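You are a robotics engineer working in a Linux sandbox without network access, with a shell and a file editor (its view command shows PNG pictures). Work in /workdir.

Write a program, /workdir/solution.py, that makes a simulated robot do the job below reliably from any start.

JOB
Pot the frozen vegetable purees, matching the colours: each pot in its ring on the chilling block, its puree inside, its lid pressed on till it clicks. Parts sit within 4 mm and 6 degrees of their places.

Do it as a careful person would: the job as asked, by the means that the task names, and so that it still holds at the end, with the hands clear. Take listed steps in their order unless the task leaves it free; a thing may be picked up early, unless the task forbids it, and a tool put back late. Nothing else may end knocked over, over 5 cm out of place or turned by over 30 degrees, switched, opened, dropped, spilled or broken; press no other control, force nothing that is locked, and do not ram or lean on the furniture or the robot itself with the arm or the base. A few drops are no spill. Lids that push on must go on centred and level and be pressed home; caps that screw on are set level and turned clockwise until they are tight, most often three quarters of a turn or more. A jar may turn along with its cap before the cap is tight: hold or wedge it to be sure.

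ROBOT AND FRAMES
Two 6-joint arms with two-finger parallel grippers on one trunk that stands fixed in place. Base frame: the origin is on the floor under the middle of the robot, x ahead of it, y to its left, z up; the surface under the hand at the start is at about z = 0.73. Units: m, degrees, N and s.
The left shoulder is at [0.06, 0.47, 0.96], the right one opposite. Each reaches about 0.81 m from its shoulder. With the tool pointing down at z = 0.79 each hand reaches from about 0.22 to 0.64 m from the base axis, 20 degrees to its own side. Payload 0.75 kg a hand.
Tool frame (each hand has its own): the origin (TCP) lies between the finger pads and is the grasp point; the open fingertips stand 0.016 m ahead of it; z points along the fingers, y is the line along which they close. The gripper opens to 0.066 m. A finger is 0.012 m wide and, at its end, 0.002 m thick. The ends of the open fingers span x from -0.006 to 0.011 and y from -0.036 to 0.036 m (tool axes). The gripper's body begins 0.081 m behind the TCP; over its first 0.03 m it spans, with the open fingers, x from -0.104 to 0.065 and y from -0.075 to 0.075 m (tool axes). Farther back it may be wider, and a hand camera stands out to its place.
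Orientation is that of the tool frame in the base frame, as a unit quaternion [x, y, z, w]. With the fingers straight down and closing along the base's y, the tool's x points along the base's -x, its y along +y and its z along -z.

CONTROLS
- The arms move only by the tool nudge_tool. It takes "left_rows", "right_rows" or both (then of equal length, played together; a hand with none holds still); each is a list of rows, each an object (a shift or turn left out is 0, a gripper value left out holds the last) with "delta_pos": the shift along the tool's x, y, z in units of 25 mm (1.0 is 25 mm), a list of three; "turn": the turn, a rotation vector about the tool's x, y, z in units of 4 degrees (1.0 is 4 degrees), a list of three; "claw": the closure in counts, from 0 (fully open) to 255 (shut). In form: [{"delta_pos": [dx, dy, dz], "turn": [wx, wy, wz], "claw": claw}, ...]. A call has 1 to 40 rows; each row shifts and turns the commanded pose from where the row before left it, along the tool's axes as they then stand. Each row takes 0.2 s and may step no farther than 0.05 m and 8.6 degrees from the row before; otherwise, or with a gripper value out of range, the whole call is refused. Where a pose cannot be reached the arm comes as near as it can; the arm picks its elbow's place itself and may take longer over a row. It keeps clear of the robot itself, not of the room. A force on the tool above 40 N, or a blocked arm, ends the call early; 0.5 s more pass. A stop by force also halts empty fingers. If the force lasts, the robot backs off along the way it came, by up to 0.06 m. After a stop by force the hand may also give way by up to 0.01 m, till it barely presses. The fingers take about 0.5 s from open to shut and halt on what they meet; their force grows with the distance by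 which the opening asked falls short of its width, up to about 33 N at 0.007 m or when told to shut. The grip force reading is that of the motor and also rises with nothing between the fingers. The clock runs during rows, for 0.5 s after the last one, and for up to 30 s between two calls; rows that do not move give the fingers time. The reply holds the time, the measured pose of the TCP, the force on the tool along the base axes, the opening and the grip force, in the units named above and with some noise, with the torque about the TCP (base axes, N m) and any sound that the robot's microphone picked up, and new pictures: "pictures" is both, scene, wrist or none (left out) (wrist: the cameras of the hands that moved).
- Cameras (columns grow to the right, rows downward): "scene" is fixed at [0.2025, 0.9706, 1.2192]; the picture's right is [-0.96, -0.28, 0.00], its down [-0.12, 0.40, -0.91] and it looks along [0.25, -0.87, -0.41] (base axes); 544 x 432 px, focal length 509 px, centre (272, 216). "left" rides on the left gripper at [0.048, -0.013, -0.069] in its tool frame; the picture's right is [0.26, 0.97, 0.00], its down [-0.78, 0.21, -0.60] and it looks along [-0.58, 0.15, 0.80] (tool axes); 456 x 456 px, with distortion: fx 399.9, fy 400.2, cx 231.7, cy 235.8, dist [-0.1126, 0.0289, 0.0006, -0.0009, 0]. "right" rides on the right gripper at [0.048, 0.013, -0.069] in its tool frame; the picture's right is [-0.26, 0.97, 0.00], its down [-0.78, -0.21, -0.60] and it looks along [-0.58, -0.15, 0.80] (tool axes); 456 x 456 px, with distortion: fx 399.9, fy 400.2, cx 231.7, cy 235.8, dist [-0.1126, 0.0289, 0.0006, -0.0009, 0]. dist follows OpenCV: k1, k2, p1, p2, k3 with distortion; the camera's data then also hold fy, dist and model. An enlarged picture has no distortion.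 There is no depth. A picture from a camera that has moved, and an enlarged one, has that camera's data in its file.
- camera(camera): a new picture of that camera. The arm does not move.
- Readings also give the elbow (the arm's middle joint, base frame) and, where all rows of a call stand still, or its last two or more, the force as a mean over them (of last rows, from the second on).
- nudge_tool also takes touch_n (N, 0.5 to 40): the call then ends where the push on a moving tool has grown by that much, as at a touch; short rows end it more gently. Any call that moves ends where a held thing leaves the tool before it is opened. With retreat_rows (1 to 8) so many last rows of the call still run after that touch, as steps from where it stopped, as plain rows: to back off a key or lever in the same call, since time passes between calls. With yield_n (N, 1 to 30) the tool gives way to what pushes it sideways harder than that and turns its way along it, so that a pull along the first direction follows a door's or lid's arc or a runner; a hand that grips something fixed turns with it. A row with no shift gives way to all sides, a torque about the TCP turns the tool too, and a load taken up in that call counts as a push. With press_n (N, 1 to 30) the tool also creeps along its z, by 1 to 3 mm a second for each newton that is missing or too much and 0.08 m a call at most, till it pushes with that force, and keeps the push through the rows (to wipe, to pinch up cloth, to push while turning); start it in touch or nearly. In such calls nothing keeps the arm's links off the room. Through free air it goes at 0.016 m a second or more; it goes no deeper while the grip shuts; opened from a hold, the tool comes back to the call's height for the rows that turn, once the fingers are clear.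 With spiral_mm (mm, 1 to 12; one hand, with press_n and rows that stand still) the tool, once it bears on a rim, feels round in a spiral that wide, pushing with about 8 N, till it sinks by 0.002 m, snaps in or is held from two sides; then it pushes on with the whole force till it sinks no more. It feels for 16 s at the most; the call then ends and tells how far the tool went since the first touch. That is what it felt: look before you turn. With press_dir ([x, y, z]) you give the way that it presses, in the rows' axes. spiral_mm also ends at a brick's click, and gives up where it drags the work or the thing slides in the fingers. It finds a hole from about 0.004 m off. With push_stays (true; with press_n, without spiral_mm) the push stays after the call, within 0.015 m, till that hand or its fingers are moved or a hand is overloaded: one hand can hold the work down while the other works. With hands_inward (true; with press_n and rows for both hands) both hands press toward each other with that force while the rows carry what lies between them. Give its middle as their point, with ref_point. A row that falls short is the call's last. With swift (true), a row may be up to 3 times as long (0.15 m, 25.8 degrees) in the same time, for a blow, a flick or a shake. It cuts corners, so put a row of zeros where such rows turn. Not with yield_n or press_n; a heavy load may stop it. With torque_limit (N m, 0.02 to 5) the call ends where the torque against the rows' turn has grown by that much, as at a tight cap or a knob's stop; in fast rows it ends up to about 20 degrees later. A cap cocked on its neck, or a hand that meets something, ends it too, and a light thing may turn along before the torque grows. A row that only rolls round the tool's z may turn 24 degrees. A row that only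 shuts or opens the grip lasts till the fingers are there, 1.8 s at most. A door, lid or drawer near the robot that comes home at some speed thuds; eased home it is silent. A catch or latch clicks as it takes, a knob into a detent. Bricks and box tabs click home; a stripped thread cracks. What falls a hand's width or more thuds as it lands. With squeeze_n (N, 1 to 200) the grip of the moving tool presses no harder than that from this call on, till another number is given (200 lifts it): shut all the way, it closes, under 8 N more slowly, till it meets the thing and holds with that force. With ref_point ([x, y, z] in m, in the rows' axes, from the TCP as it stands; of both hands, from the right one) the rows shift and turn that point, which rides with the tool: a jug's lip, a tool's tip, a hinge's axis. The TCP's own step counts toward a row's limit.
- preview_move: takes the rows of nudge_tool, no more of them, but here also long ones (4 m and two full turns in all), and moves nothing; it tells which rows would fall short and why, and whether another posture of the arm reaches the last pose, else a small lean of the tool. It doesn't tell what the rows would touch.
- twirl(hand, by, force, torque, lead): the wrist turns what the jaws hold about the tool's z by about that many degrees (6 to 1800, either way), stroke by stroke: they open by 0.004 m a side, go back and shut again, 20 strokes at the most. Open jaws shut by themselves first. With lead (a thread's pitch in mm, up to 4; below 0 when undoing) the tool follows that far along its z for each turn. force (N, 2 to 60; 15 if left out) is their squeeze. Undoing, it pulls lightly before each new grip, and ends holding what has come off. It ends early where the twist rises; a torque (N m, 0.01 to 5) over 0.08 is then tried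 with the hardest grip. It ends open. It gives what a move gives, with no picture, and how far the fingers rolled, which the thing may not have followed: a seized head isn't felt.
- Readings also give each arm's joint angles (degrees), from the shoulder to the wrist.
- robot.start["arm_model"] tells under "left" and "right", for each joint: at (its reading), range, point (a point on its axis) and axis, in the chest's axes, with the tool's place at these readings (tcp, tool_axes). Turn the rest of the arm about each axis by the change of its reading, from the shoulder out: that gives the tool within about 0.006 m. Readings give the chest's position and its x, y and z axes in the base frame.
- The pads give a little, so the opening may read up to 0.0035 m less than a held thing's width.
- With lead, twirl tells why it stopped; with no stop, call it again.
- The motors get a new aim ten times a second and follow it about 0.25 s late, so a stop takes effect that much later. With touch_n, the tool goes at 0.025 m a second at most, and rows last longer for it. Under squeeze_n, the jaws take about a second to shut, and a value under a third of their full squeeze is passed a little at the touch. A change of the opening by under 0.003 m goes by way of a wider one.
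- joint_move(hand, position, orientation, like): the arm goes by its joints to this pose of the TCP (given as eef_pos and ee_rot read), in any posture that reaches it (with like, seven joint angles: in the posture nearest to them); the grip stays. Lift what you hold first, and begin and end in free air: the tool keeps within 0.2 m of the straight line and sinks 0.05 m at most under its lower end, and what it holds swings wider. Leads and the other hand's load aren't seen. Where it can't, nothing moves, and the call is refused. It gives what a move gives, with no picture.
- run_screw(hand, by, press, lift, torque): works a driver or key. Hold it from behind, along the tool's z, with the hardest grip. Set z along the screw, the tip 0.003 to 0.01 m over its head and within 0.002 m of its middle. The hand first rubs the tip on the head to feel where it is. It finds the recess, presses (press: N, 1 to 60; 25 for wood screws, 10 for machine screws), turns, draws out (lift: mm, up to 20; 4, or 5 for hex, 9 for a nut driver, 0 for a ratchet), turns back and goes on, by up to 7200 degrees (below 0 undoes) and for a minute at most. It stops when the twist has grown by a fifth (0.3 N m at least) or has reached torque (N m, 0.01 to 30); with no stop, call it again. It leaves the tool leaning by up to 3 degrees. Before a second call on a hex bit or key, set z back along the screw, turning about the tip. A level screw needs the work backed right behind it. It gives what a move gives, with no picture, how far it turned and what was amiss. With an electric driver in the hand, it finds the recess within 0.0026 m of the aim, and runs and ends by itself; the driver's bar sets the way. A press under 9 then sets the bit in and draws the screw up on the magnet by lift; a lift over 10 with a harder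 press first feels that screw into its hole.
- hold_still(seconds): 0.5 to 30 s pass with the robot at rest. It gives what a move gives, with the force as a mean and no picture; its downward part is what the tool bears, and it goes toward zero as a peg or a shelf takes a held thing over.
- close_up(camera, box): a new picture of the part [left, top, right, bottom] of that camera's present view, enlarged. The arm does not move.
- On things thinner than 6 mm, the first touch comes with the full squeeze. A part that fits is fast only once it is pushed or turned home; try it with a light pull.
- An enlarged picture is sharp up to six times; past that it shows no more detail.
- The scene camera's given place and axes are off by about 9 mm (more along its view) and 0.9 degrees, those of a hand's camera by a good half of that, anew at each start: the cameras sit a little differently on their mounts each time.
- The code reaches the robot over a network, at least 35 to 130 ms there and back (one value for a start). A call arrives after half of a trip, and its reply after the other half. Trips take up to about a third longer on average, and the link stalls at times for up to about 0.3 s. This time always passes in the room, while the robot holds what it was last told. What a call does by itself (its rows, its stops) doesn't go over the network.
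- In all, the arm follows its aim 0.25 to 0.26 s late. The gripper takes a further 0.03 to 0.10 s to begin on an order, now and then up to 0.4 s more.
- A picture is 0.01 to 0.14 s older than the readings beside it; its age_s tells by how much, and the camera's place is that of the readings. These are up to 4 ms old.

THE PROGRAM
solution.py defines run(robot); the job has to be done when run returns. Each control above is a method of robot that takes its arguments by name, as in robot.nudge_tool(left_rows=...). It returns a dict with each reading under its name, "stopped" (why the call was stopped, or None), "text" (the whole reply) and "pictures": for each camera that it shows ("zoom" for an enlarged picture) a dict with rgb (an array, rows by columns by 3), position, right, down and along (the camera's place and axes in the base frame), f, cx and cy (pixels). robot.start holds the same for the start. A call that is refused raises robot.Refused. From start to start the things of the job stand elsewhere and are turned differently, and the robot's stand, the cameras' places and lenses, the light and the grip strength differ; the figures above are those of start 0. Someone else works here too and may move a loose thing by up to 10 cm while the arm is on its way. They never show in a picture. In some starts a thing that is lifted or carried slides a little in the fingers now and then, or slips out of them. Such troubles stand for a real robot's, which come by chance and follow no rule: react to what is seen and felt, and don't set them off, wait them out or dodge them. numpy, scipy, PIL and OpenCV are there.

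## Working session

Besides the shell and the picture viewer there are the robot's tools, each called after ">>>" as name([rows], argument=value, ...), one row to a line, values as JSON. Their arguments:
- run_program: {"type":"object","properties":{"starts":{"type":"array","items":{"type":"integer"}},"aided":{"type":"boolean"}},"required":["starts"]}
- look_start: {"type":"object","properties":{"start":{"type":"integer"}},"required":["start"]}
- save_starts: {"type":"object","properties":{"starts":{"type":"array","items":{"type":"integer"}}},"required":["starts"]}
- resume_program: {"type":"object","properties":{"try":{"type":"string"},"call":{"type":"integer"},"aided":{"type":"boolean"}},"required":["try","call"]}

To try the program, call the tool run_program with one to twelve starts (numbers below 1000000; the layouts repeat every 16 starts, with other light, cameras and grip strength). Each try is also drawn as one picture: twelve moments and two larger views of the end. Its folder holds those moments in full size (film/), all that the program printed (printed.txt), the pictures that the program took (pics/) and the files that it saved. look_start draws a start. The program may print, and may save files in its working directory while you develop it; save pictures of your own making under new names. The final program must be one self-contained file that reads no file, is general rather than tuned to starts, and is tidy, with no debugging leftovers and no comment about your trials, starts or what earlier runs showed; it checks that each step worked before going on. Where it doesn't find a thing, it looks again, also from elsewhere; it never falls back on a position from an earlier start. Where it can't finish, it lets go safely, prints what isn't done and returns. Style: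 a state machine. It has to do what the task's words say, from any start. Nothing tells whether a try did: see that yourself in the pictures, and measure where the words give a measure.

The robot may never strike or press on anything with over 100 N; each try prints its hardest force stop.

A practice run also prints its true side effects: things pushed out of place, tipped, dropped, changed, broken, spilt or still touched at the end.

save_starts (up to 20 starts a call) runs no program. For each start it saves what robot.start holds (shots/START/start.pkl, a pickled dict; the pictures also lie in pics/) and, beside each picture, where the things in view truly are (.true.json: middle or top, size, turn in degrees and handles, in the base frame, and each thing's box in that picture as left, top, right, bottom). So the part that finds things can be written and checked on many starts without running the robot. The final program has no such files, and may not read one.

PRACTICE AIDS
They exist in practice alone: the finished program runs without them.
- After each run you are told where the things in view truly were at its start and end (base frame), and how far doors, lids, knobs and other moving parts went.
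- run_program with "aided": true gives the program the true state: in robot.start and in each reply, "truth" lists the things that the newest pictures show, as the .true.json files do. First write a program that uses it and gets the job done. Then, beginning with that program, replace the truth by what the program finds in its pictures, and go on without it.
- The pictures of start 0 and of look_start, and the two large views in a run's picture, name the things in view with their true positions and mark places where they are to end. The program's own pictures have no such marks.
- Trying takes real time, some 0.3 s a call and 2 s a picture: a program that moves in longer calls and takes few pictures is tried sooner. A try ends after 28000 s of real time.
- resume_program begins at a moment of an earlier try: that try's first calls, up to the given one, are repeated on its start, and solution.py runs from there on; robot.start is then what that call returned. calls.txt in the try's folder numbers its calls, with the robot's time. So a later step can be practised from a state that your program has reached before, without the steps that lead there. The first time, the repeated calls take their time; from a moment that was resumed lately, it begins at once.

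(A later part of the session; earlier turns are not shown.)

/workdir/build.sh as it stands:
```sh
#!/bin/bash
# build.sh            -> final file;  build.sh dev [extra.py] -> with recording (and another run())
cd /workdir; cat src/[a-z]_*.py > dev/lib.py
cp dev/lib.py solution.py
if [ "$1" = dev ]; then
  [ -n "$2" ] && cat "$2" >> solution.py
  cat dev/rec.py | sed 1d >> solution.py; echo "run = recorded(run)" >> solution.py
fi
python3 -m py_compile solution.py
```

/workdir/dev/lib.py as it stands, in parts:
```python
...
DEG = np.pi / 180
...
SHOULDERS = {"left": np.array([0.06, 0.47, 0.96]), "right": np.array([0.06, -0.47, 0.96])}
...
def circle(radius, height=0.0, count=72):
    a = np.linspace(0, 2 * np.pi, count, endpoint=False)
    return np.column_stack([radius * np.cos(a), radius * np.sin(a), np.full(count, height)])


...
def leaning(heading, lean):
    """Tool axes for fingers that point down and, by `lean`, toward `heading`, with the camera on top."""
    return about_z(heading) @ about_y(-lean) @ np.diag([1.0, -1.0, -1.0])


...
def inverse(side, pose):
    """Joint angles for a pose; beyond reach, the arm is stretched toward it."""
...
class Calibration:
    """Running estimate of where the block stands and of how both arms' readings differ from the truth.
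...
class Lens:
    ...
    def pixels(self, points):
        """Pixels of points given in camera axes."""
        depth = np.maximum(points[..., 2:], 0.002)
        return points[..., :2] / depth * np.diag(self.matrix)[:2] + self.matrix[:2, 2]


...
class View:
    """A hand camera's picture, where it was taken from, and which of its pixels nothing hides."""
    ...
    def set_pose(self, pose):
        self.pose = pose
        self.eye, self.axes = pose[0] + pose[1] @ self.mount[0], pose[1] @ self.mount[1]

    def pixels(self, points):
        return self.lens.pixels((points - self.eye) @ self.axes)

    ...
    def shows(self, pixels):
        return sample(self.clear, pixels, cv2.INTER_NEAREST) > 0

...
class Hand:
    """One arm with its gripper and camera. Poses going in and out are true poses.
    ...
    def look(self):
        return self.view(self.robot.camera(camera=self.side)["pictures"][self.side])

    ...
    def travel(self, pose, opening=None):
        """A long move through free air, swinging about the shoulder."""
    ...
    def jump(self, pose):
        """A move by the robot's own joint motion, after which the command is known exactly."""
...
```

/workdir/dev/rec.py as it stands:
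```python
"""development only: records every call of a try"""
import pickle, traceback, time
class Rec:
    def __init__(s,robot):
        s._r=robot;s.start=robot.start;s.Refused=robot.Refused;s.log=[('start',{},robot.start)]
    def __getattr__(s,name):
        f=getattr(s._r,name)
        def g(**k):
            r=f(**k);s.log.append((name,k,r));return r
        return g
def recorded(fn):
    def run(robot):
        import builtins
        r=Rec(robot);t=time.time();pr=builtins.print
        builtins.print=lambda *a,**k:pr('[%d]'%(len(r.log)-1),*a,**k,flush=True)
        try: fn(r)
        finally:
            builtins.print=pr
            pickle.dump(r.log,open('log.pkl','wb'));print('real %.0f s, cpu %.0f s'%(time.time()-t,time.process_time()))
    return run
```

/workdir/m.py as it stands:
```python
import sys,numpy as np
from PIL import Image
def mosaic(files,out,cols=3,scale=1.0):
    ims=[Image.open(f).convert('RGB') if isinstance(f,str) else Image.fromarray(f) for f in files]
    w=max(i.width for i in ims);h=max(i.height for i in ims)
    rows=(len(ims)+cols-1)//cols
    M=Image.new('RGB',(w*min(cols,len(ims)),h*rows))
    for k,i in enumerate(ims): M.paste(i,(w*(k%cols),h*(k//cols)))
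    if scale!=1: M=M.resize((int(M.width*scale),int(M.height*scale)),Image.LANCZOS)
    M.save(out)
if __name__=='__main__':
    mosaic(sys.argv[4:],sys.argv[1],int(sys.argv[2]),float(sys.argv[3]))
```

```bash
cd /workdir; cut -c1-150 runs/007_start0/printed.txt | head -98
```

```text
[2] still read [-32.8  39.8  71.9   9.5  50.9 152.3] lag [-0.17  0.61  0.23 -0.3   0.05 -0.18] tcp [-3.39 -0.8  -7.7 ] [-1.4, 0.2, 2.2]
[3] still read [-32.8  39.8  71.9   9.5  50.9 152.3] lag [-0.16  0.62  0.26 -0.3   0.02 -0.17] tcp [-3.39 -0.7  -7.9 ] [-2.5, 1.2, 1.3]
[4] still read [-32.8  39.9  72.    9.5  50.9 152.3] lag [-0.16  0.61  0.32 -0.29 -0.04 -0.18] tcp [-3.49 -0.6  -8.1 ] [-2.2, 0.7, 2.0]
[5] still read [-32.7  39.9  72.    9.5  50.9 152.3] lag [-0.13  0.67  0.24 -0.39  0.1  -0.1 ] tcp [-3.59 -0.5  -8.4 ] [-3.3, 1.4, 1.0]
[6] j0 +1 read [-32.7  39.9  72.    9.5  50.9 152.4] lag [-0.26  0.65  0.33 -0.18 -0.01 -0.23] tcp [-4.   -1.15 -8.6 ] [-1.4, 1.6, 0.9]
[7] j0 +1 read [-32.6  39.9  72.    9.4  50.9 152.5] lag [-0.31  0.64  0.42 -0.19 -0.1  -0.16] tcp [-4.41 -1.51 -8.9 ] [-1.1, 0.1, 1.1]
[8] j0 +1 read [-32.4  39.9  72.    9.8  51.  152.5] lag [-0.18  0.7   0.34  0.08  0.06 -0.04] tcp [-3.51  0.34 -9.1 ] [-0.6, 1.1, 0.8]
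[9] j0 +1 read [-32.4  39.9  72.    9.8  51.  152.5] lag [-0.29  0.71  0.37  0.08  0.02 -0.04] tcp [-4.11 -0.62 -9.3 ] [-1.5, 0.3, 1.4]
[10] j0 +1 read [-32.4  39.9  72.    9.8  51.  152.5] lag [-0.39  0.7   0.42  0.08 -0.02 -0.03] tcp [-4.7  -1.48 -9.5 ] [0.0, 0.9, 1.3]
[11] j0 +1 read [-32.2  39.9  72.    9.8  50.9 152.5] lag [-0.35  0.68  0.42  0.06 -0.01 -0.08] tcp [-4.5  -1.13 -9.3 ] [1.1, -0.4, 1.2]
[12] j0 +1 read [-32.2  40.   72.    9.8  50.9 152.5] lag [-0.44  0.66  0.49  0.06 -0.07 -0.06] tcp [-5.09 -1.89 -9.5 ] [-0.6, -0.1, 1.3]
[13] j0 +1 read [-31.8  40.   72.    9.4  51.  152.5] lag [-0.19  0.69  0.46 -0.39 -0.02  0.08] tcp [-4.58 -0.66 -9.8 ] [-1.3, 0.6, 0.8]
[14] j0 +1 read [-31.8  40.   72.1   9.4  51.  152.6] lag [-0.25  0.68  0.5  -0.41 -0.06  0.14] tcp [-4.97 -1.22 -9.9 ] [-0.3, 0.1, 0.4]
[15] j0 +1 read [-31.6  40.   72.1   9.3  51.  152.8] lag [-0.21  0.76  0.36 -0.44  0.15  0.34] tcp [ -4.86  -0.78 -10.1 ] [-2.4, 1.0, 0.2]
[16] j0 +1 read [-31.6  40.   72.1   9.7  51.4 152.7] lag [-0.33  0.69  0.52 -0.01  0.39  0.13] tcp [ -6.04  -0.05 -10.4 ] [-5.4, 1.8, 1.8]
[17] j0 +1 read [-31.6  40.   72.    9.7  51.5 152.7] lag [-0.41  0.8   0.39 -0.05  0.65  0.2 ] tcp [ -6.82  -0.61 -11.1 ] [-5.3, 4.5, 1.2]
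[18] j0 -1 read [-31.6  40.1  72.    9.7  51.5 152.7] lag [-0.3   0.78  0.46  0.03  0.51  0.14] tcp [ -6.04   0.45 -11.1 ] [-5.0, 2.2, 0.6]
[19] j0 -1 read [-31.6  40.1  72.    9.8  51.5 152.5] lag [-0.18  0.79  0.43  0.07  0.55 -0.1 ] tcp [ -5.36   1.62 -11.  ] [-5.4, 2.4, 0.4]
[20] j0 -1 read [-31.6  40.1  72.    9.5  51.3 152.5] lag [-0.04  0.82  0.34 -0.32  0.43  0.11] tcp [ -4.57   1.58 -10.8 ] [-3.1, 0.6, 1.0]
[21] j0 -1 read [-31.6  40.1  71.9   9.5  51.1 152.5] lag [ 0.08  0.84  0.35 -0.28  0.15  0.06] tcp [ -3.28   2.14 -10.8 ] [0.1, -0.2, 0.0]
[22] j0 -1 read [-31.6  40.1  72.    9.5  51.  152.5] lag [ 0.2   0.87  0.3  -0.28  0.17  0.06] tcp [ -2.59   3.11 -10.8 ] [-1.8, 0.4, 1.6]
[23] j0 -1 read [-31.6  40.1  72.    9.5  51.  152.5] lag [ 0.28  0.85  0.36 -0.19  0.04 -0.03] tcp [ -1.9    3.97 -10.8 ] [0.4, -0.6, 0.3]
[24] j0 -1 read [-31.6  40.1  72.    9.5  51.  152.5] lag [ 0.39  0.85  0.37 -0.18  0.02 -0.05] tcp [ -1.4    4.92 -10.9 ] [-4.0, 2.3, 1.3]
[25] j0 -1 read [-31.8  40.1  72.    9.5  51.  152.5] lag [ 0.35  0.84  0.4  -0.28 -0.06  0.08] tcp [ -1.61   4.28 -10.9 ] [1.7, -1.1, 0.0]
[26] j0 -1 read [-31.9  40.1  72.    9.5  50.8 152.5] lag [ 0.32  0.84  0.42 -0.14 -0.16 -0.16] tcp [ -1.41   4.14 -10.9 ] [2.0, -1.0, 1.3]
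[27] j0 -1 read [-32.   40.1  72.    9.6  50.7 152.5] lag [ 0.31  0.82  0.49 -0.25 -0.26 -0.01] tcp [ -1.61   3.79 -11.  ] [3.5, -2.9, 1.9]
[28] j0 -1 read [-32.2  40.1  72.1   9.6  50.7 152.4] lag [ 0.25  0.84  0.61 -0.07 -0.32 -0.18] tcp [ -2.     3.95 -11.8 ] [3.6, -2.4, 1.4]
[29] j0 -1 read [-32.4  40.1  72.2   9.6  50.6 152.4] lag [ 0.17  0.93  0.48 -0.04 -0.26 -0.16] tcp [ -2.09   3.1  -12.  ] [3.9, -1.2, 0.1]
[30] j1 +1 read [-32.4  40.2  72.2   9.5  51.1 152.6] lag [ 0.22  0.66  0.59 -0.34  0.15  0.18] tcp [ -3.45   3.81 -10.37] [-5.5, 3.6, 0.3]
[31] j1 +1 read [-32.4  40.3  72.2   9.5  50.7 152.6] lag [ 0.18  0.52  0.5  -0.28 -0.19  0.08] tcp [-2.09  2.52 -8.14] [-0.6, 1.0, 1.1]
[32] j1 +1 read [-32.4  40.6  72.2   9.5  50.6 152.6] lag [ 0.15  0.4   0.69 -0.17 -0.39 -0.04] tcp [-2.21  2.52 -7.71] [0.4, -0.2, 2.5]
[33] j1 +1 read [-32.4  40.9  72.2   9.5  50.6 152.6] lag [ 0.18  0.48  0.52 -0.28 -0.25  0.03] tcp [-2.02  2.5  -7.79] [-0.5, -0.1, 1.0]
[34] j1 +1 read [-32.4  41.3  72.2   9.5  50.6 152.6] lag [ 0.18  0.49  0.66 -0.27 -0.45  0.09] tcp [-2.22  2.48 -8.47] [-0.1, 0.1, 1.1]
[35] j1 +1 read [-32.4  41.5  72.2   9.5  50.6 152.6] lag [ 0.22  0.43  0.67 -0.37 -0.33  0.18] tcp [-2.41  2.85 -8.05] [0.0, -0.2, 1.7]
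[36] j1 +1 read [-32.4  41.9  72.2   9.5  50.7 152.6] lag [ 0.18  0.5   0.76 -0.3  -0.38  0.18] tcp [-2.98  2.92 -9.14] [-3.3, 1.3, 1.3]
[37] j1 +1 read [-32.5  42.3  72.2   9.5  51.  152.6] lag [ 0.19  0.67  0.62 -0.35  0.07  0.1 ] tcp [ -3.94   3.67 -10.42] [-3.9, 3.2, 1.4]
[38] j1 +1 read [-32.5  42.4  72.2   9.5  50.7 152.5] lag [ 0.14  0.48  0.56 -0.17 -0.16 -0.07] tcp [-2.68  2.72 -7.92] [-2.7, 1.0, 1.2]
[39] j1 +1 read [-32.5  42.8  72.2   9.5  50.8 152.5] lag [ 0.16  0.58  0.53 -0.34 -0.09  0.14] tcp [-3.12  2.75 -8.81] [-1.8, 1.7, 1.5]
[40] j1 +1 read [-32.5  43.1  72.2   9.5  51.  152.5] lag [ 0.11  0.54  0.52 -0.17  0.15 -0.01] tcp [-3.64  3.18 -8.51] [-3.0, 1.5, 0.9]
[41] j1 +1 read [-32.5  43.5  72.2   9.5  51.2 152.5] lag [ 0.07  0.61  0.62 -0.12  0.36 -0.09] tcp [-4.94  3.8  -9.82] [-6.6, 3.3, 1.0]
[42] j1 -1 read [-32.5  43.5  72.1   9.5  51.  152.5] lag [ 0.15  0.91  0.56 -0.28 -0.07  0.04] tcp [ -4.04   3.38 -12.31] [-2.3, 0.6, 1.5]
[43] j1 -1 read [-32.5  43.5  72.1   9.5  51.2 152.6] lag [ 0.16  1.24  0.48 -0.34  0.22  0.23] tcp [ -5.12   4.15 -15.41] [-2.7, 2.5, -0.6]
[44] j1 -1 read [-32.5  43.5  72.1   9.6  51.3 152.6] lag [ 0.12  1.55  0.44 -0.17  0.47  0.12] tcp [ -6.08   5.02 -18.42] [-3.6, 2.8, -0.6]
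[45] j1 -1 read [-32.5  43.5  72.    9.9  50.7 152.4] lag [ 0.14  1.82  0.47  0.06 -0.23 -0.02] tcp [ -4.34   4.57 -20.62] [4.8, -2.2, -2.2]
[46] j1 -1 read [-32.5  43.5  72.    9.9  51.3 152.4] lag [ 0.09  2.1   0.43  0.13  0.41 -0.19] tcp [ -6.58   5.82 -23.74] [-0.7, 0.3, -1.8]
[47] j1 -1 read [-32.5  43.5  72.    9.8  51.1 152.4] lag [ 0.11  2.45  0.25  0.02  0.24 -0.11] tcp [ -5.91   5.25 -26.05] [4.1, -3.2, -3.1]
[48] j1 -1 read [-32.5  43.3  72.    9.7  51.5 152.4] lag [ 0.12  2.54  0.38 -0.15  0.51  0.02] tcp [ -7.52   5.98 -27.97] [-0.9, -0.1, -2.9]
[49] j1 -1 read [-32.5  42.9  71.8   9.8  51.3 152.4] lag [ 0.11  2.37  0.35  0.02  0.29 -0.06] tcp [ -6.12   5.4  -25.99] [3.1, -2.6, -3.0]
[50] j1 -1 read [-32.5  42.6  71.8   9.6  51.2 152.7] lag [ 0.08  2.45  0.21 -0.13  0.33  0.13] tcp [ -6.01   4.52 -26.11] [2.1, -1.1, -3.1]
[51] j1 -1 read [-32.5  42.3  71.8   9.5  51.2 152.7] lag [ 0.08  2.36  0.29 -0.16  0.23  0.05] tcp [ -5.89   4.32 -25.64] [2.3, -2.0, -3.2]
[52] j1 -1 read [-32.5  41.8  71.8   9.6  51.  152.6] lag [ 0.06  2.21  0.27  0.01 -0.01 -0.04] tcp [ -4.55   3.71 -23.77] [7.2, -4.6, -2.1]
[53] j1 -1 read [-32.5  41.4  72.    9.6  50.9 152.6] lag [ 0.11  2.18  0.31 -0.2   0.03  0.16] tcp [ -4.79   3.8  -23.9 ] [6.3, -4.1, -2.1]
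[54] j2 +1 read [-32.5  41.3  72.1   9.6  51.1 152.6] lag [ 0.09  2.03  0.32 -0.12  0.1  -0.03] tcp [ -4.81   3.81 -22.4 ] [2.1, -2.8, -1.8]
[55] j2 +1 read [-32.5  41.3  72.2   9.7  50.9 152.6] lag [ 0.1   2.06  0.08 -0.13  0.04  0.1 ] tcp [ -3.62   3.11 -21.21] [8.4, -4.6, -2.5]
[56] j2 +1 read [-32.5  41.3  72.5   9.8  50.8 152.5] lag [ 0.06  2.02  0.23  0.17 -0.17 -0.15] tcp [ -3.42   3.41 -21.33] [7.4, -4.1, -1.9]
[57] j2 +1 read [-32.5  41.3  72.6   9.5  51.  152.5] lag [ 0.08  2.03 -0.01 -0.19  0.03  0.07] tcp [ -3.42   2.5  -20.35] [5.3, -3.9, -1.7]
[58] j2 +1 read [-32.5  41.3  72.7   9.5  50.9 152.5] lag [ 0.1   2.01 -0.11 -0.31 -0.16  0.14] tcp [ -2.51   1.79 -19.38] [7.3, -3.9, -1.3]
[59] j2 +1 read [-32.5  41.2  73.    9.5  51.4 152.5] lag [ 0.08  2.06 -0.24 -0.2   0.66 -0.02] tcp [ -4.2    3.28 -19.81] [0.8, -0.5, -0.8]
[60] j2 +1 read [-32.5  41.2  73.3   9.5  51.1 152.5] lag [ 0.09  2.   -0.05 -0.21  0.13  0.04] tcp [ -3.58   2.67 -19.75] [7.5, -4.9, -1.0]
[61] j2 +1 read [-32.5  41.2  73.6   9.6  50.8 152.5] lag [ 0.06  1.98 -0.05 -0.18 -0.09 -0.03] tcp [ -3.06   2.05 -19.29] [6.6, -4.5, -3.0]
[62] j2 +1 read [-32.5  41.2  73.6   9.8  51.3 152.4] lag [ 0.06  1.93 -0.21  0.07  0.39 -0.01] tcp [ -3.13   3.13 -18.15] [3.4, -2.3, -2.0]
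[63] j2 +1 read [-32.5  41.2  73.9   9.8  51.1 152.4] lag [ 0.07  1.93 -0.17  0.03  0.2  -0.02] tcp [ -2.89   2.8  -18.2 ] [7.4, -4.0, -1.9]
[64] j2 +1 read [-32.5  41.2  74.6   9.8  50.6 152.4] lag [ 0.1   1.97  0.2  -0.08 -0.25  0.1 ] tcp [ -3.55   3.07 -20.26] [6.8, -4.6, -2.0]
[65] j2 +1 read [-32.5  41.2  74.6   9.5  50.8 152.4] lag [ 0.04  1.95 -0.02 -0.18 -0.05 -0.12] tcp [ -3.51   2.14 -19.03] [4.3, -2.9, -1.0]
[66] j2 -1 read [-32.5  41.1  74.7   9.5  51.  152.4] lag [ 0.06  1.85  0.4  -0.26 -0.02 -0.06] tcp [ -5.35   3.27 -20.46] [1.2, -0.9, -2.2]
[67] j2 -1 read [-32.5  41.1  74.5   9.4  50.9 152.5] lag [ 0.03  1.86  0.44 -0.24 -0.08 -0.09] tcp [ -5.49   3.1  -20.8 ] [5.2, -4.0, -1.5]
[68] j2 -1 read [-32.5  41.1  74.5   9.4  51.1 152.6] lag [ 0.06  1.88  0.6  -0.31  0.23  0.12] tcp [ -7.03   4.33 -22.25] [-1.2, 0.5, -2.5]
[69] j2 -1 read [-32.5  41.1  74.4   9.5  51.2 152.6] lag [ 0.05  1.84  0.75 -0.25  0.28  0.09] tcp [ -7.66   4.85 -22.69] [-1.9, 1.3, -2.5]
[70] j2 -1 read [-32.5  41.1  73.7   9.6  51.5 152.6] lag [ 0.09  1.77  0.41 -0.23  0.57  0.18] tcp [ -6.48   4.67 -20.45] [-2.0, 0.2, -1.4]
[71] j2 -1 read [-32.5  41.   73.7   9.8  51.4 152.5] lag [ 0.06  1.76  0.66  0.06  0.44 -0.  ] tcp [ -6.9    5.48 -21.61] [-0.8, 0.9, -1.7]
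[72] j2 -1 read [-32.5  41.   73.7   9.7  50.9 152.5] lag [ 0.1   1.76  0.82 -0.1   0.06  0.1 ] tcp [ -6.61   5.09 -22.28] [-1.7, 0.9, -1.2]
[73] j2 -1 read [-32.5  41.   73.4   9.7  51.2 152.5] lag [ 0.06  1.7   0.91 -0.03  0.18  0.04] tcp [ -7.32   5.3  -22.35] [-2.4, 2.0, -2.8]
[74] j2 -1 read [-32.5  41.   73.2   9.8  51.3 152.5] lag [0.05 1.69 0.88 0.09 0.27 0.01] tcp [ -7.12   5.61 -22.13] [-1.9, 2.0, -2.1]
[75] j2 -1 read [-32.5  41.   73.1   9.7  51.  152.5] lag [ 0.06  1.7   0.98 -0.02  0.08  0.07] tcp [ -7.22   5.31 -22.81] [-1.3, 1.6, -2.8]
[76] j2 -1 read [-32.5  40.9  72.7   9.7  51.2 152.5] lag [ 0.04  1.67  0.86 -0.09  0.34  0.02] tcp [ -7.41   5.11 -22.1 ] [-1.9, 2.3, -1.6]
[77] j2 -1 read [-32.5  40.9  72.3   9.6  50.9 152.5] lag [ 0.04  1.61  0.82 -0.15 -0.15  0.05] tcp [ -5.89   3.7  -20.9 ] [2.6, -1.2, -1.4]
[78] j4 +1 read [-32.5  40.9  72.3   9.6  51.2 152.5] lag [ 0.09  1.6   0.75 -0.3   0.13  0.2 ] tcp [ -6.31   4.19 -20.74] [-1.4, 0.5, -2.2]
[79] j4 +1 read [-32.5  40.9  72.3   9.6  51.2 152.5] lag [ 0.1   1.62  0.68 -0.31  0.04  0.23] tcp [ -5.72   3.87 -20.39] [-0.1, -0.3, -1.3]
[80] j4 +1 read [-32.5  40.9  72.3   9.7  51.5 152.5] lag [ 0.03  1.55  0.78 -0.01 -0.01 -0.1 ] tcp [ -5.83   4.06 -20.13] [-1.5, 0.8, -1.8]
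[81] j4 +1 read [-32.6  40.9  72.3   9.7  51.5 152.5] lag [ 0.04  1.56  0.75 -0.02 -0.14 -0.09] tcp [ -5.34   3.74 -19.88] [2.8, -0.5, -1.0]
[82] j4 +1 read [-32.6  40.9  72.3   9.8  51.5 152.5] lag [ 0.03  1.61  0.61  0.07 -0.14 -0.01] tcp [ -4.65   3.53 -19.52] [2.2, -1.5, -0.9]
[83] j4 +1 read [-32.6  40.8  72.3   9.8  51.5 152.5] lag [ 0.03  1.6   0.6   0.07 -0.28 -0.01] tcp [ -4.26   3.22 -19.27] [1.7, -0.1, -1.4]
[84] j4 +1 read [-32.6  40.8  72.3   9.8  51.5 152.5] lag [ 0.02  1.61  0.58  0.07 -0.41 -0.01] tcp [ -3.87   2.8  -19.02] [2.2, -1.1, -2.2]
[85] j4 +1 read [-32.6  40.8  72.1   9.8  52.5 152.5] lag [-0.    1.58  0.51  0.09  0.37 -0.1 ] tcp [ -5.68   4.09 -19.07] [-3.0, 2.1, -1.9]
[86] j4 +1 read [-32.6  40.8  72.1   9.8  52.5 152.5] lag [ 0.03  1.57  0.46 -0.04  0.21  0.01] tcp [ -5.09   3.57 -18.62] [2.4, -0.5, -0.6]
[87] j4 +1 read [-32.6  40.8  72.1   9.8  52.5 152.5] lag [ 0.02  1.58  0.44 -0.04  0.08  0.  ] tcp [ -4.7    3.16 -18.38] [0.5, -0.5, -1.7]
[88] j4 -1 read [-32.6  40.8  72.1   9.8  52.4 152.5] lag [ 0.02  1.53  0.47  0.04  0.14 -0.04] tcp [ -4.79   3.47 -18.12] [1.5, -0.2, -0.6]
[89] j4 -1 read [-32.6  40.8  72.1   9.8  52.4 152.5] lag [ 0.01  1.53  0.45  0.04  0.31 -0.05] tcp [ -5.18   3.69 -18.17] [0.3, 1.0, -0.5]
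[90] j4 -1 read [-32.6  40.8  72.1   9.6  52.  152.5] lag [ 0.02  1.48  0.52 -0.09 -0.02 -0.01] tcp [ -4.67   2.9  -17.82] [2.8, -1.9, -1.3]
[91] j4 -1 read [-32.6  40.8  72.1   9.7  52.  152.5] lag [ 0.04  1.47  0.52 -0.1   0.13  0.02] tcp [ -4.96   3.42 -17.87] [1.9, -0.7, -0.2]
[92] j4 -1 read [-32.6  40.8  72.1   9.7  52.1 152.5] lag [ 0.02  1.51  0.4  -0.06  0.51 -0.  ] tcp [ -5.55   3.83 -18.02] [-1.8, 2.0, -1.9]
[93] j4 -1 read [-32.6  40.8  72.1   9.6  51.7 152.5] lag [ 0.03  1.5   0.43 -0.19  0.18  0.04] tcp [ -4.94   2.94 -17.78] [0.6, 0.2, -1.1]
[94] j4 -1 read [-32.6  40.7  72.    9.6  51.8 152.5] lag [ 0.01  1.48  0.44 -0.06  0.4  -0.04] tcp [ -5.43   3.56 -17.83] [-4.6, 2.2, -1.9]
[95] j4 -1 read [-32.6  40.7  72.    9.6  51.8 152.5] lag [ 0.01  1.49  0.38 -0.07  0.6  -0.03] tcp [ -5.72   3.77 -17.79] [-3.4, 2.0, -1.8]
[96] j4 -1 read [-32.6  40.7  72.    9.8  51.  152.5] lag [0.02 1.54 0.2  0.   0.09 0.02] tcp [ -3.51   2.49 -16.84] [0.6, -1.2, -1.0]
[97] j4 -1 read [-32.6  40.7  72.    9.5  51.1 152.5] lag [ 0.06  1.43  0.47 -0.29  0.07  0.08] tcp [ -4.69   2.8  -17.3 ] [0.3, -1.1, -0.8]
[98] j3 +1 read [-32.6  40.7  72.    9.5  51.1 152.5] lag [ 0.06  1.44  0.42 -0.48  0.11 -0.04] tcp [ -4.91   2.37 -17.29] [0.5, -0.4, -1.0]
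[99] j3 +1 read [-32.6  40.7  72.    9.7  51.3 152.6] lag [-0.01  1.48  0.31 -0.34  0.37 -0.02] tcp [ -5.23   2.34 -17.17] [-0.1, 1.2, -0.9]
```

```bash
cd /workdir; python3 m.py v/a.png 5 0.7 runs/006_start0/pics/0{05,07,10,12,15,17,20}_left.png runs/006_start0/pics/000_left.png runs/006_start0/pics/1{49,51,53,55,58,60,62}_right.png
```

```text
(no output)
```

View /workdir/v/a.png

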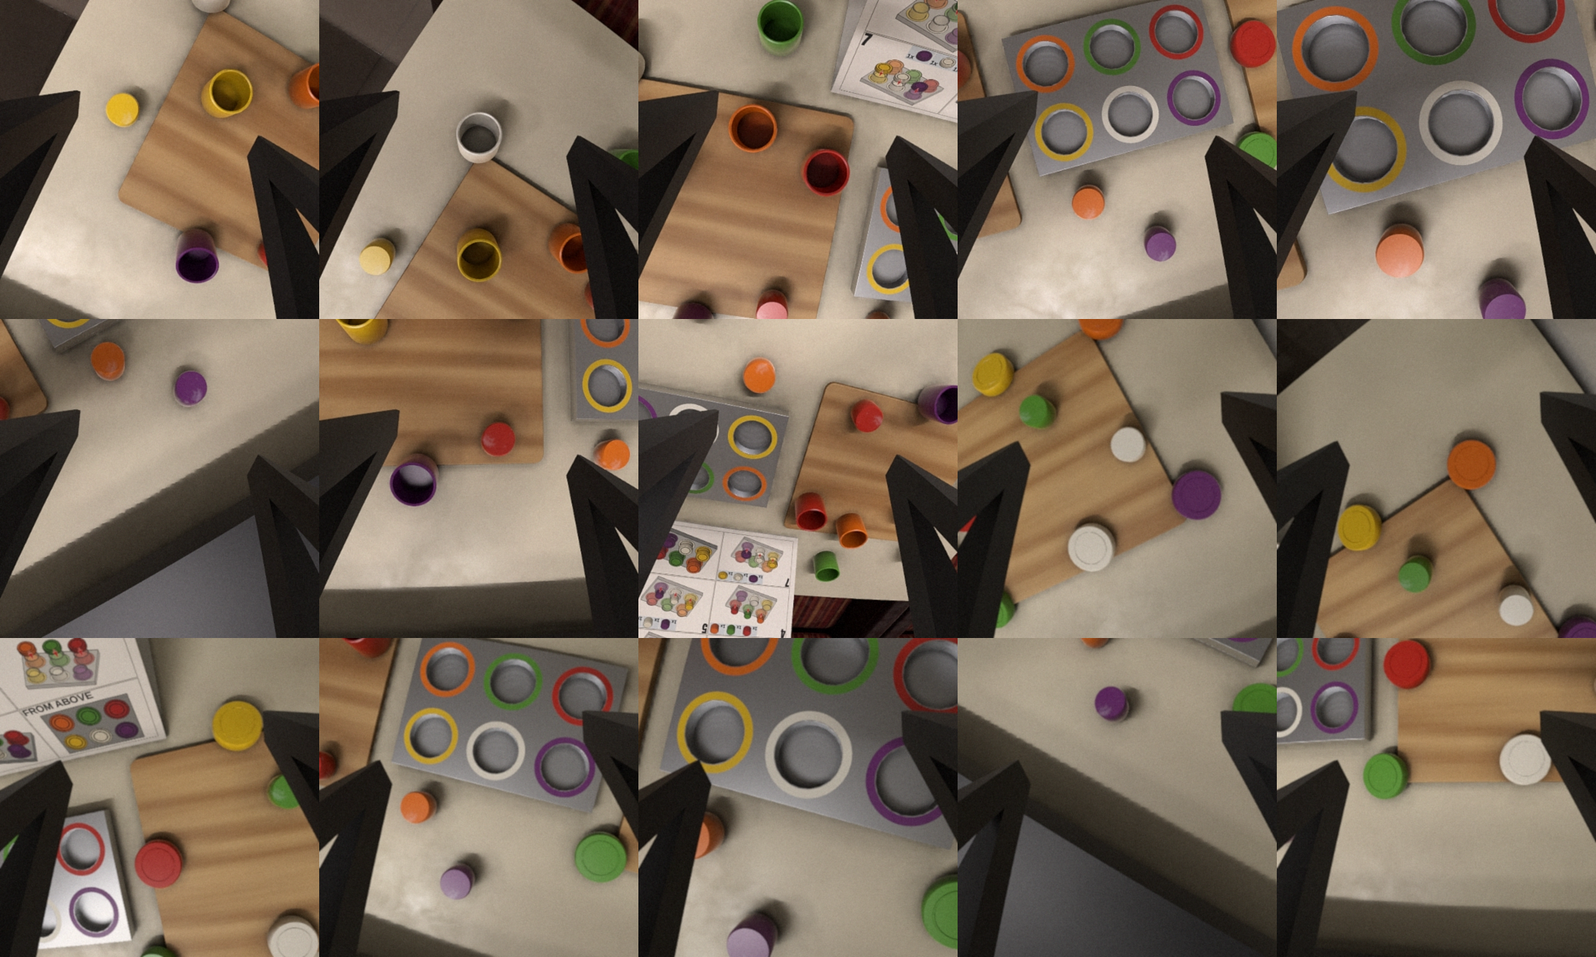

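```bash
cd /workdir; cat > dev/cover.py <<'E'
import pickle,sys
sys.path.insert(0,'/workdir/dev')
from lib import *
log=pickle.load(open('/workdir/runs/006_start0/log.pkl','rb'))
class R: start=log[0][2]
cal=Calibration();H={s:Hand(R,s,cal) for s in SHOULDERS}
gx,gy=np.meshgrid(np.arange(.22,.83,.02),np.arange(-.62,.621,.02),indexing='ij')
G=np.stack([gx,gy,np.full_like(gx,.765)],-1).reshape(-1,3)
need=np.minimum(*[np.linalg.norm(G[:,:2]-SHOULDERS[s][:2],axis=1) for s in SHOULDERS])<.77
need&=~((G[:,0]>.68)&(abs(G[:,1])<.18))
base={}
for s,h in H.items():
    v=View(np.zeros((456,456,3),np.uint8),h.lens,h.mount,s,h.reading,h.reading,.066);base[s]=v
def at(h,d,az,z,dl=20,lean=34):
    a=az*DEG*h.outward
    return SHOULDERS[h.side]*[1,1,0]+[d*np.cos(a),d*np.sin(a),z],leaning(a+dl*DEG*h.outward,lean*DEG)
def cov(spec):
    c=np.zeros(len(G),int)
    for s,h in H.items():
        P=at(h,*spec);v=base[s];v.set_pose(P)
        pts=G[:,None]+circle(.045,0,8)[None]
        c+=v.shows(v.pixels(pts)).all(1)
    return c
def ok(spec):
    h=H['left'];q=inverse('left',at(h,*spec))/DEG
    return 35<q[2]<150 and 20<q[4]<100 and abs(q[5])<165 and q[1]>-40
def show(specs):
    c=sum(cov(s) for s in specs)
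    for row,n in zip(c.reshape(gx.shape)[::-1],need.reshape(gx.shape)[::-1]): print(''.join((str(min(k,9)) if k else '.') if m else ' ' for k,m in zip(row[::-1],n[::-1])))
    print((c[need]>0).mean(),(c[need]>1).mean())
show([(.40,-5,1.0),(.60,0,1.0),(.60,-22,1.0),(.58,-48,1.0),(.60,-47,.89),(.42,-62,1.0),(.38,-33,1.0)])
rng=np.random.default_rng(0)
cands=[(d,az,z,20,34) for d in np.arange(.30,.72,.04) for az in range(-66,20,4) for z in (1.0,1.06) ]
cands=[c for c in cands if ok(c)];C=np.array([cov(c)[need] for c in cands])
best=None
for t in range(20):
    sel=list(rng.integers(len(cands),size=7))
    for it in range(4):
        for k in range(7):
            rest=C[sel].sum(0)-C[sel[k]]
            sc=((rest+C>0)*1.0+(rest+C>1)*.25).mean(1);sel[k]=sc.argmax()
    if best is None or sc.max()>best[0]: best=sc.max(),list(sel)
S=sorted(cands[i] for i in best[1]);print(np.round(S,2));show(S)
E
python3 dev/cover.py
```

```text
  ......111111                                   111111......  
.......1111111.....                         .....1111111.......
......111111..........                   ..........111111......
....1111111...........1                  ..........11111111....
...11111111.......11111                  1111......111111111...
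.1.111111111..111111111                  11111111..11111111.11.
.....1111111.....111111                  11111.....1111111.....
......1111111....1111111....... ......11111111....1111111......
......111111111...111111...............111111..1111111111......
......1111112221..111111...............111111..1222111111......
......1111122222.1111111...............111111112222211111......
......111222222221111111...............11111112222222211.......
.......122222211121111111..11.....11..111111121122222221.......
......1222222211111111111....22222....1111111111122222221......
....1112222222..1111111122111322232112211111111..2222222111....
..1..1.2222211..1111112222112344432112222111111..112222211.1...
.......2221112122222223333231344431323332222222211111222.......
.......1111111.112222223333222343222333322222211.111111........
........111111111222111221122334332111121112221.1111111........
........11111111.111111111.2233433221111111111.11111111........
........1111111111111111..12233433221..1111111111111111........
........111111111211111..1222334332222..111112111111111........
........111111112221111.111213343322111.111112211111111........
........11111111222111111112223233221111111122211111111........
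........11111112111111211112224442221111111111121111111........
........111111.11111111.111233444332111.11111111.111111........
........111...1111111111..23334443332...111111111...111........
........1.....111111111112222344432222.1111111111..............
.............1111111111212222232322222121111111111.............
.............1111111112212222122212221122111111111.............
...................122221121111.111121122221...................
0.6176961602671118 0.19087367835281024
[[  0.34 -18.     1.06  20.    34.  ]
 [  0.34  18.     1.06  20.    34.  ]
 [  0.58  10.     1.06  20.    34.  ]
 [  0.62 -62.     1.06  20.    34.  ]
 [  0.62 -38.     1.06  20.    34.  ]
 [  0.62 -18.     1.06  20.    34.  ]
 [  0.62  -2.     1.06  20.    34.  ]]
  111222211111                                   111112222111  
1111222111111111111                         1111111111112221111
1122222111112211111111                   1111111122111112222211
12222221112222111111111                  1111111122221112222221
21112221111111211111111                  1111111221111112221121
11111121111111111111111                  1111111111111112111111
11111122111111121111112                  1111112111111122111111
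1111111221111112211111112222222 2222222111111112111111221112111
111221122221111222111112122222222222221211111122111112221222111
112222122222111222211112112222222222221111111222111222222222211
122222222222211222211112212222222222212111112222112222232222221
.2222223222222322222222222222222222211212222222222222223222222.
122222122222223323333222121112222211121222333223322222222222221
122222122222222333332221121112222111121222233333222222221222221
112221122222323332222222222111222211222222222233323222221122211
112222122333233222222223222222222122222322222222322333221222211
112223233322222222222223233311222113333322222222222223332222211
112222122221122222221123332211222112233321122222221122212222211
111222221.1112222222.222222111222111222222.2222221111.112222111
1112222111.11221112122222221112221112222221121112111..112222111
111121111112111122212222222211222112222222212221111111111121111
111111111112222222212222222212222212222222212222212211111111111
111111111112333322222222222223222322222222222222332211111111111
11111111112223322222111122222333332222211112222232221111111111.
.1111111112222222222211111111244421111111122222222222111111111.
.1111111112221222221211111112222222111111121222211222111111111.
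..11111111221112211111111112222222221111111111221112211111111..
..11111112211112111111.11122222222222111.11111111111211111111..
..1111111211111111111111122222222222211111111111111112111111...
...11111111111111111111.112222222222211111111111111111111111...
...11111.111111111111111111122222221111111111111111111.11111...
0.9755147468002225 0.49638286032276013
```

```bash
cd /workdir; cat > dev/x_survey.py <<'E'

def run(robot):
    cal=Calibration();H={s:Hand(robot,s,cal) for s in SHOULDERS}
    def at(h,d,az,z,dl=20,lean=34):
        a=az*DEG*h.outward
        return SHOULDERS[h.side]*[1,1,0]+[d*np.cos(a),d*np.sin(a),z],leaning(a+dl*DEG*h.outward,lean*DEG)
    for h in H.values(): h.jump(at(h,.34,18,1.06))
    B=[t for t in robot.start['truth'] if 'block' in str(t)[:80]]
    for h in H.values():
        for d,az in [(.34,18),(.58,10),(.62,-2),(.62,-18),(.62,-38),(.62,-62),(.34,-18)]:
            h.travel(at(h,d,az,1.06));h.look()
        h.travel(at(h,.60,-47,.95));h.look()
        h.travel(at(h,.34,18,1.06))
E
./build.sh dev dev/x_survey.py; python3 -c "
import pickle;l=pickle.load(open('runs/006_start0/log.pkl','rb'));print(l[0][2]['truth'][0])"
```

```text
Traceback (most recent call last):
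  File "<string>", line 2, in <module>
    import pickle;l=pickle.load(open('runs/006_start0/log.pkl','rb'));print(l[0][2]['truth'][0])
                                                                            ~~~~~~~^^^^^^^^^
KeyError: 'truth'
```

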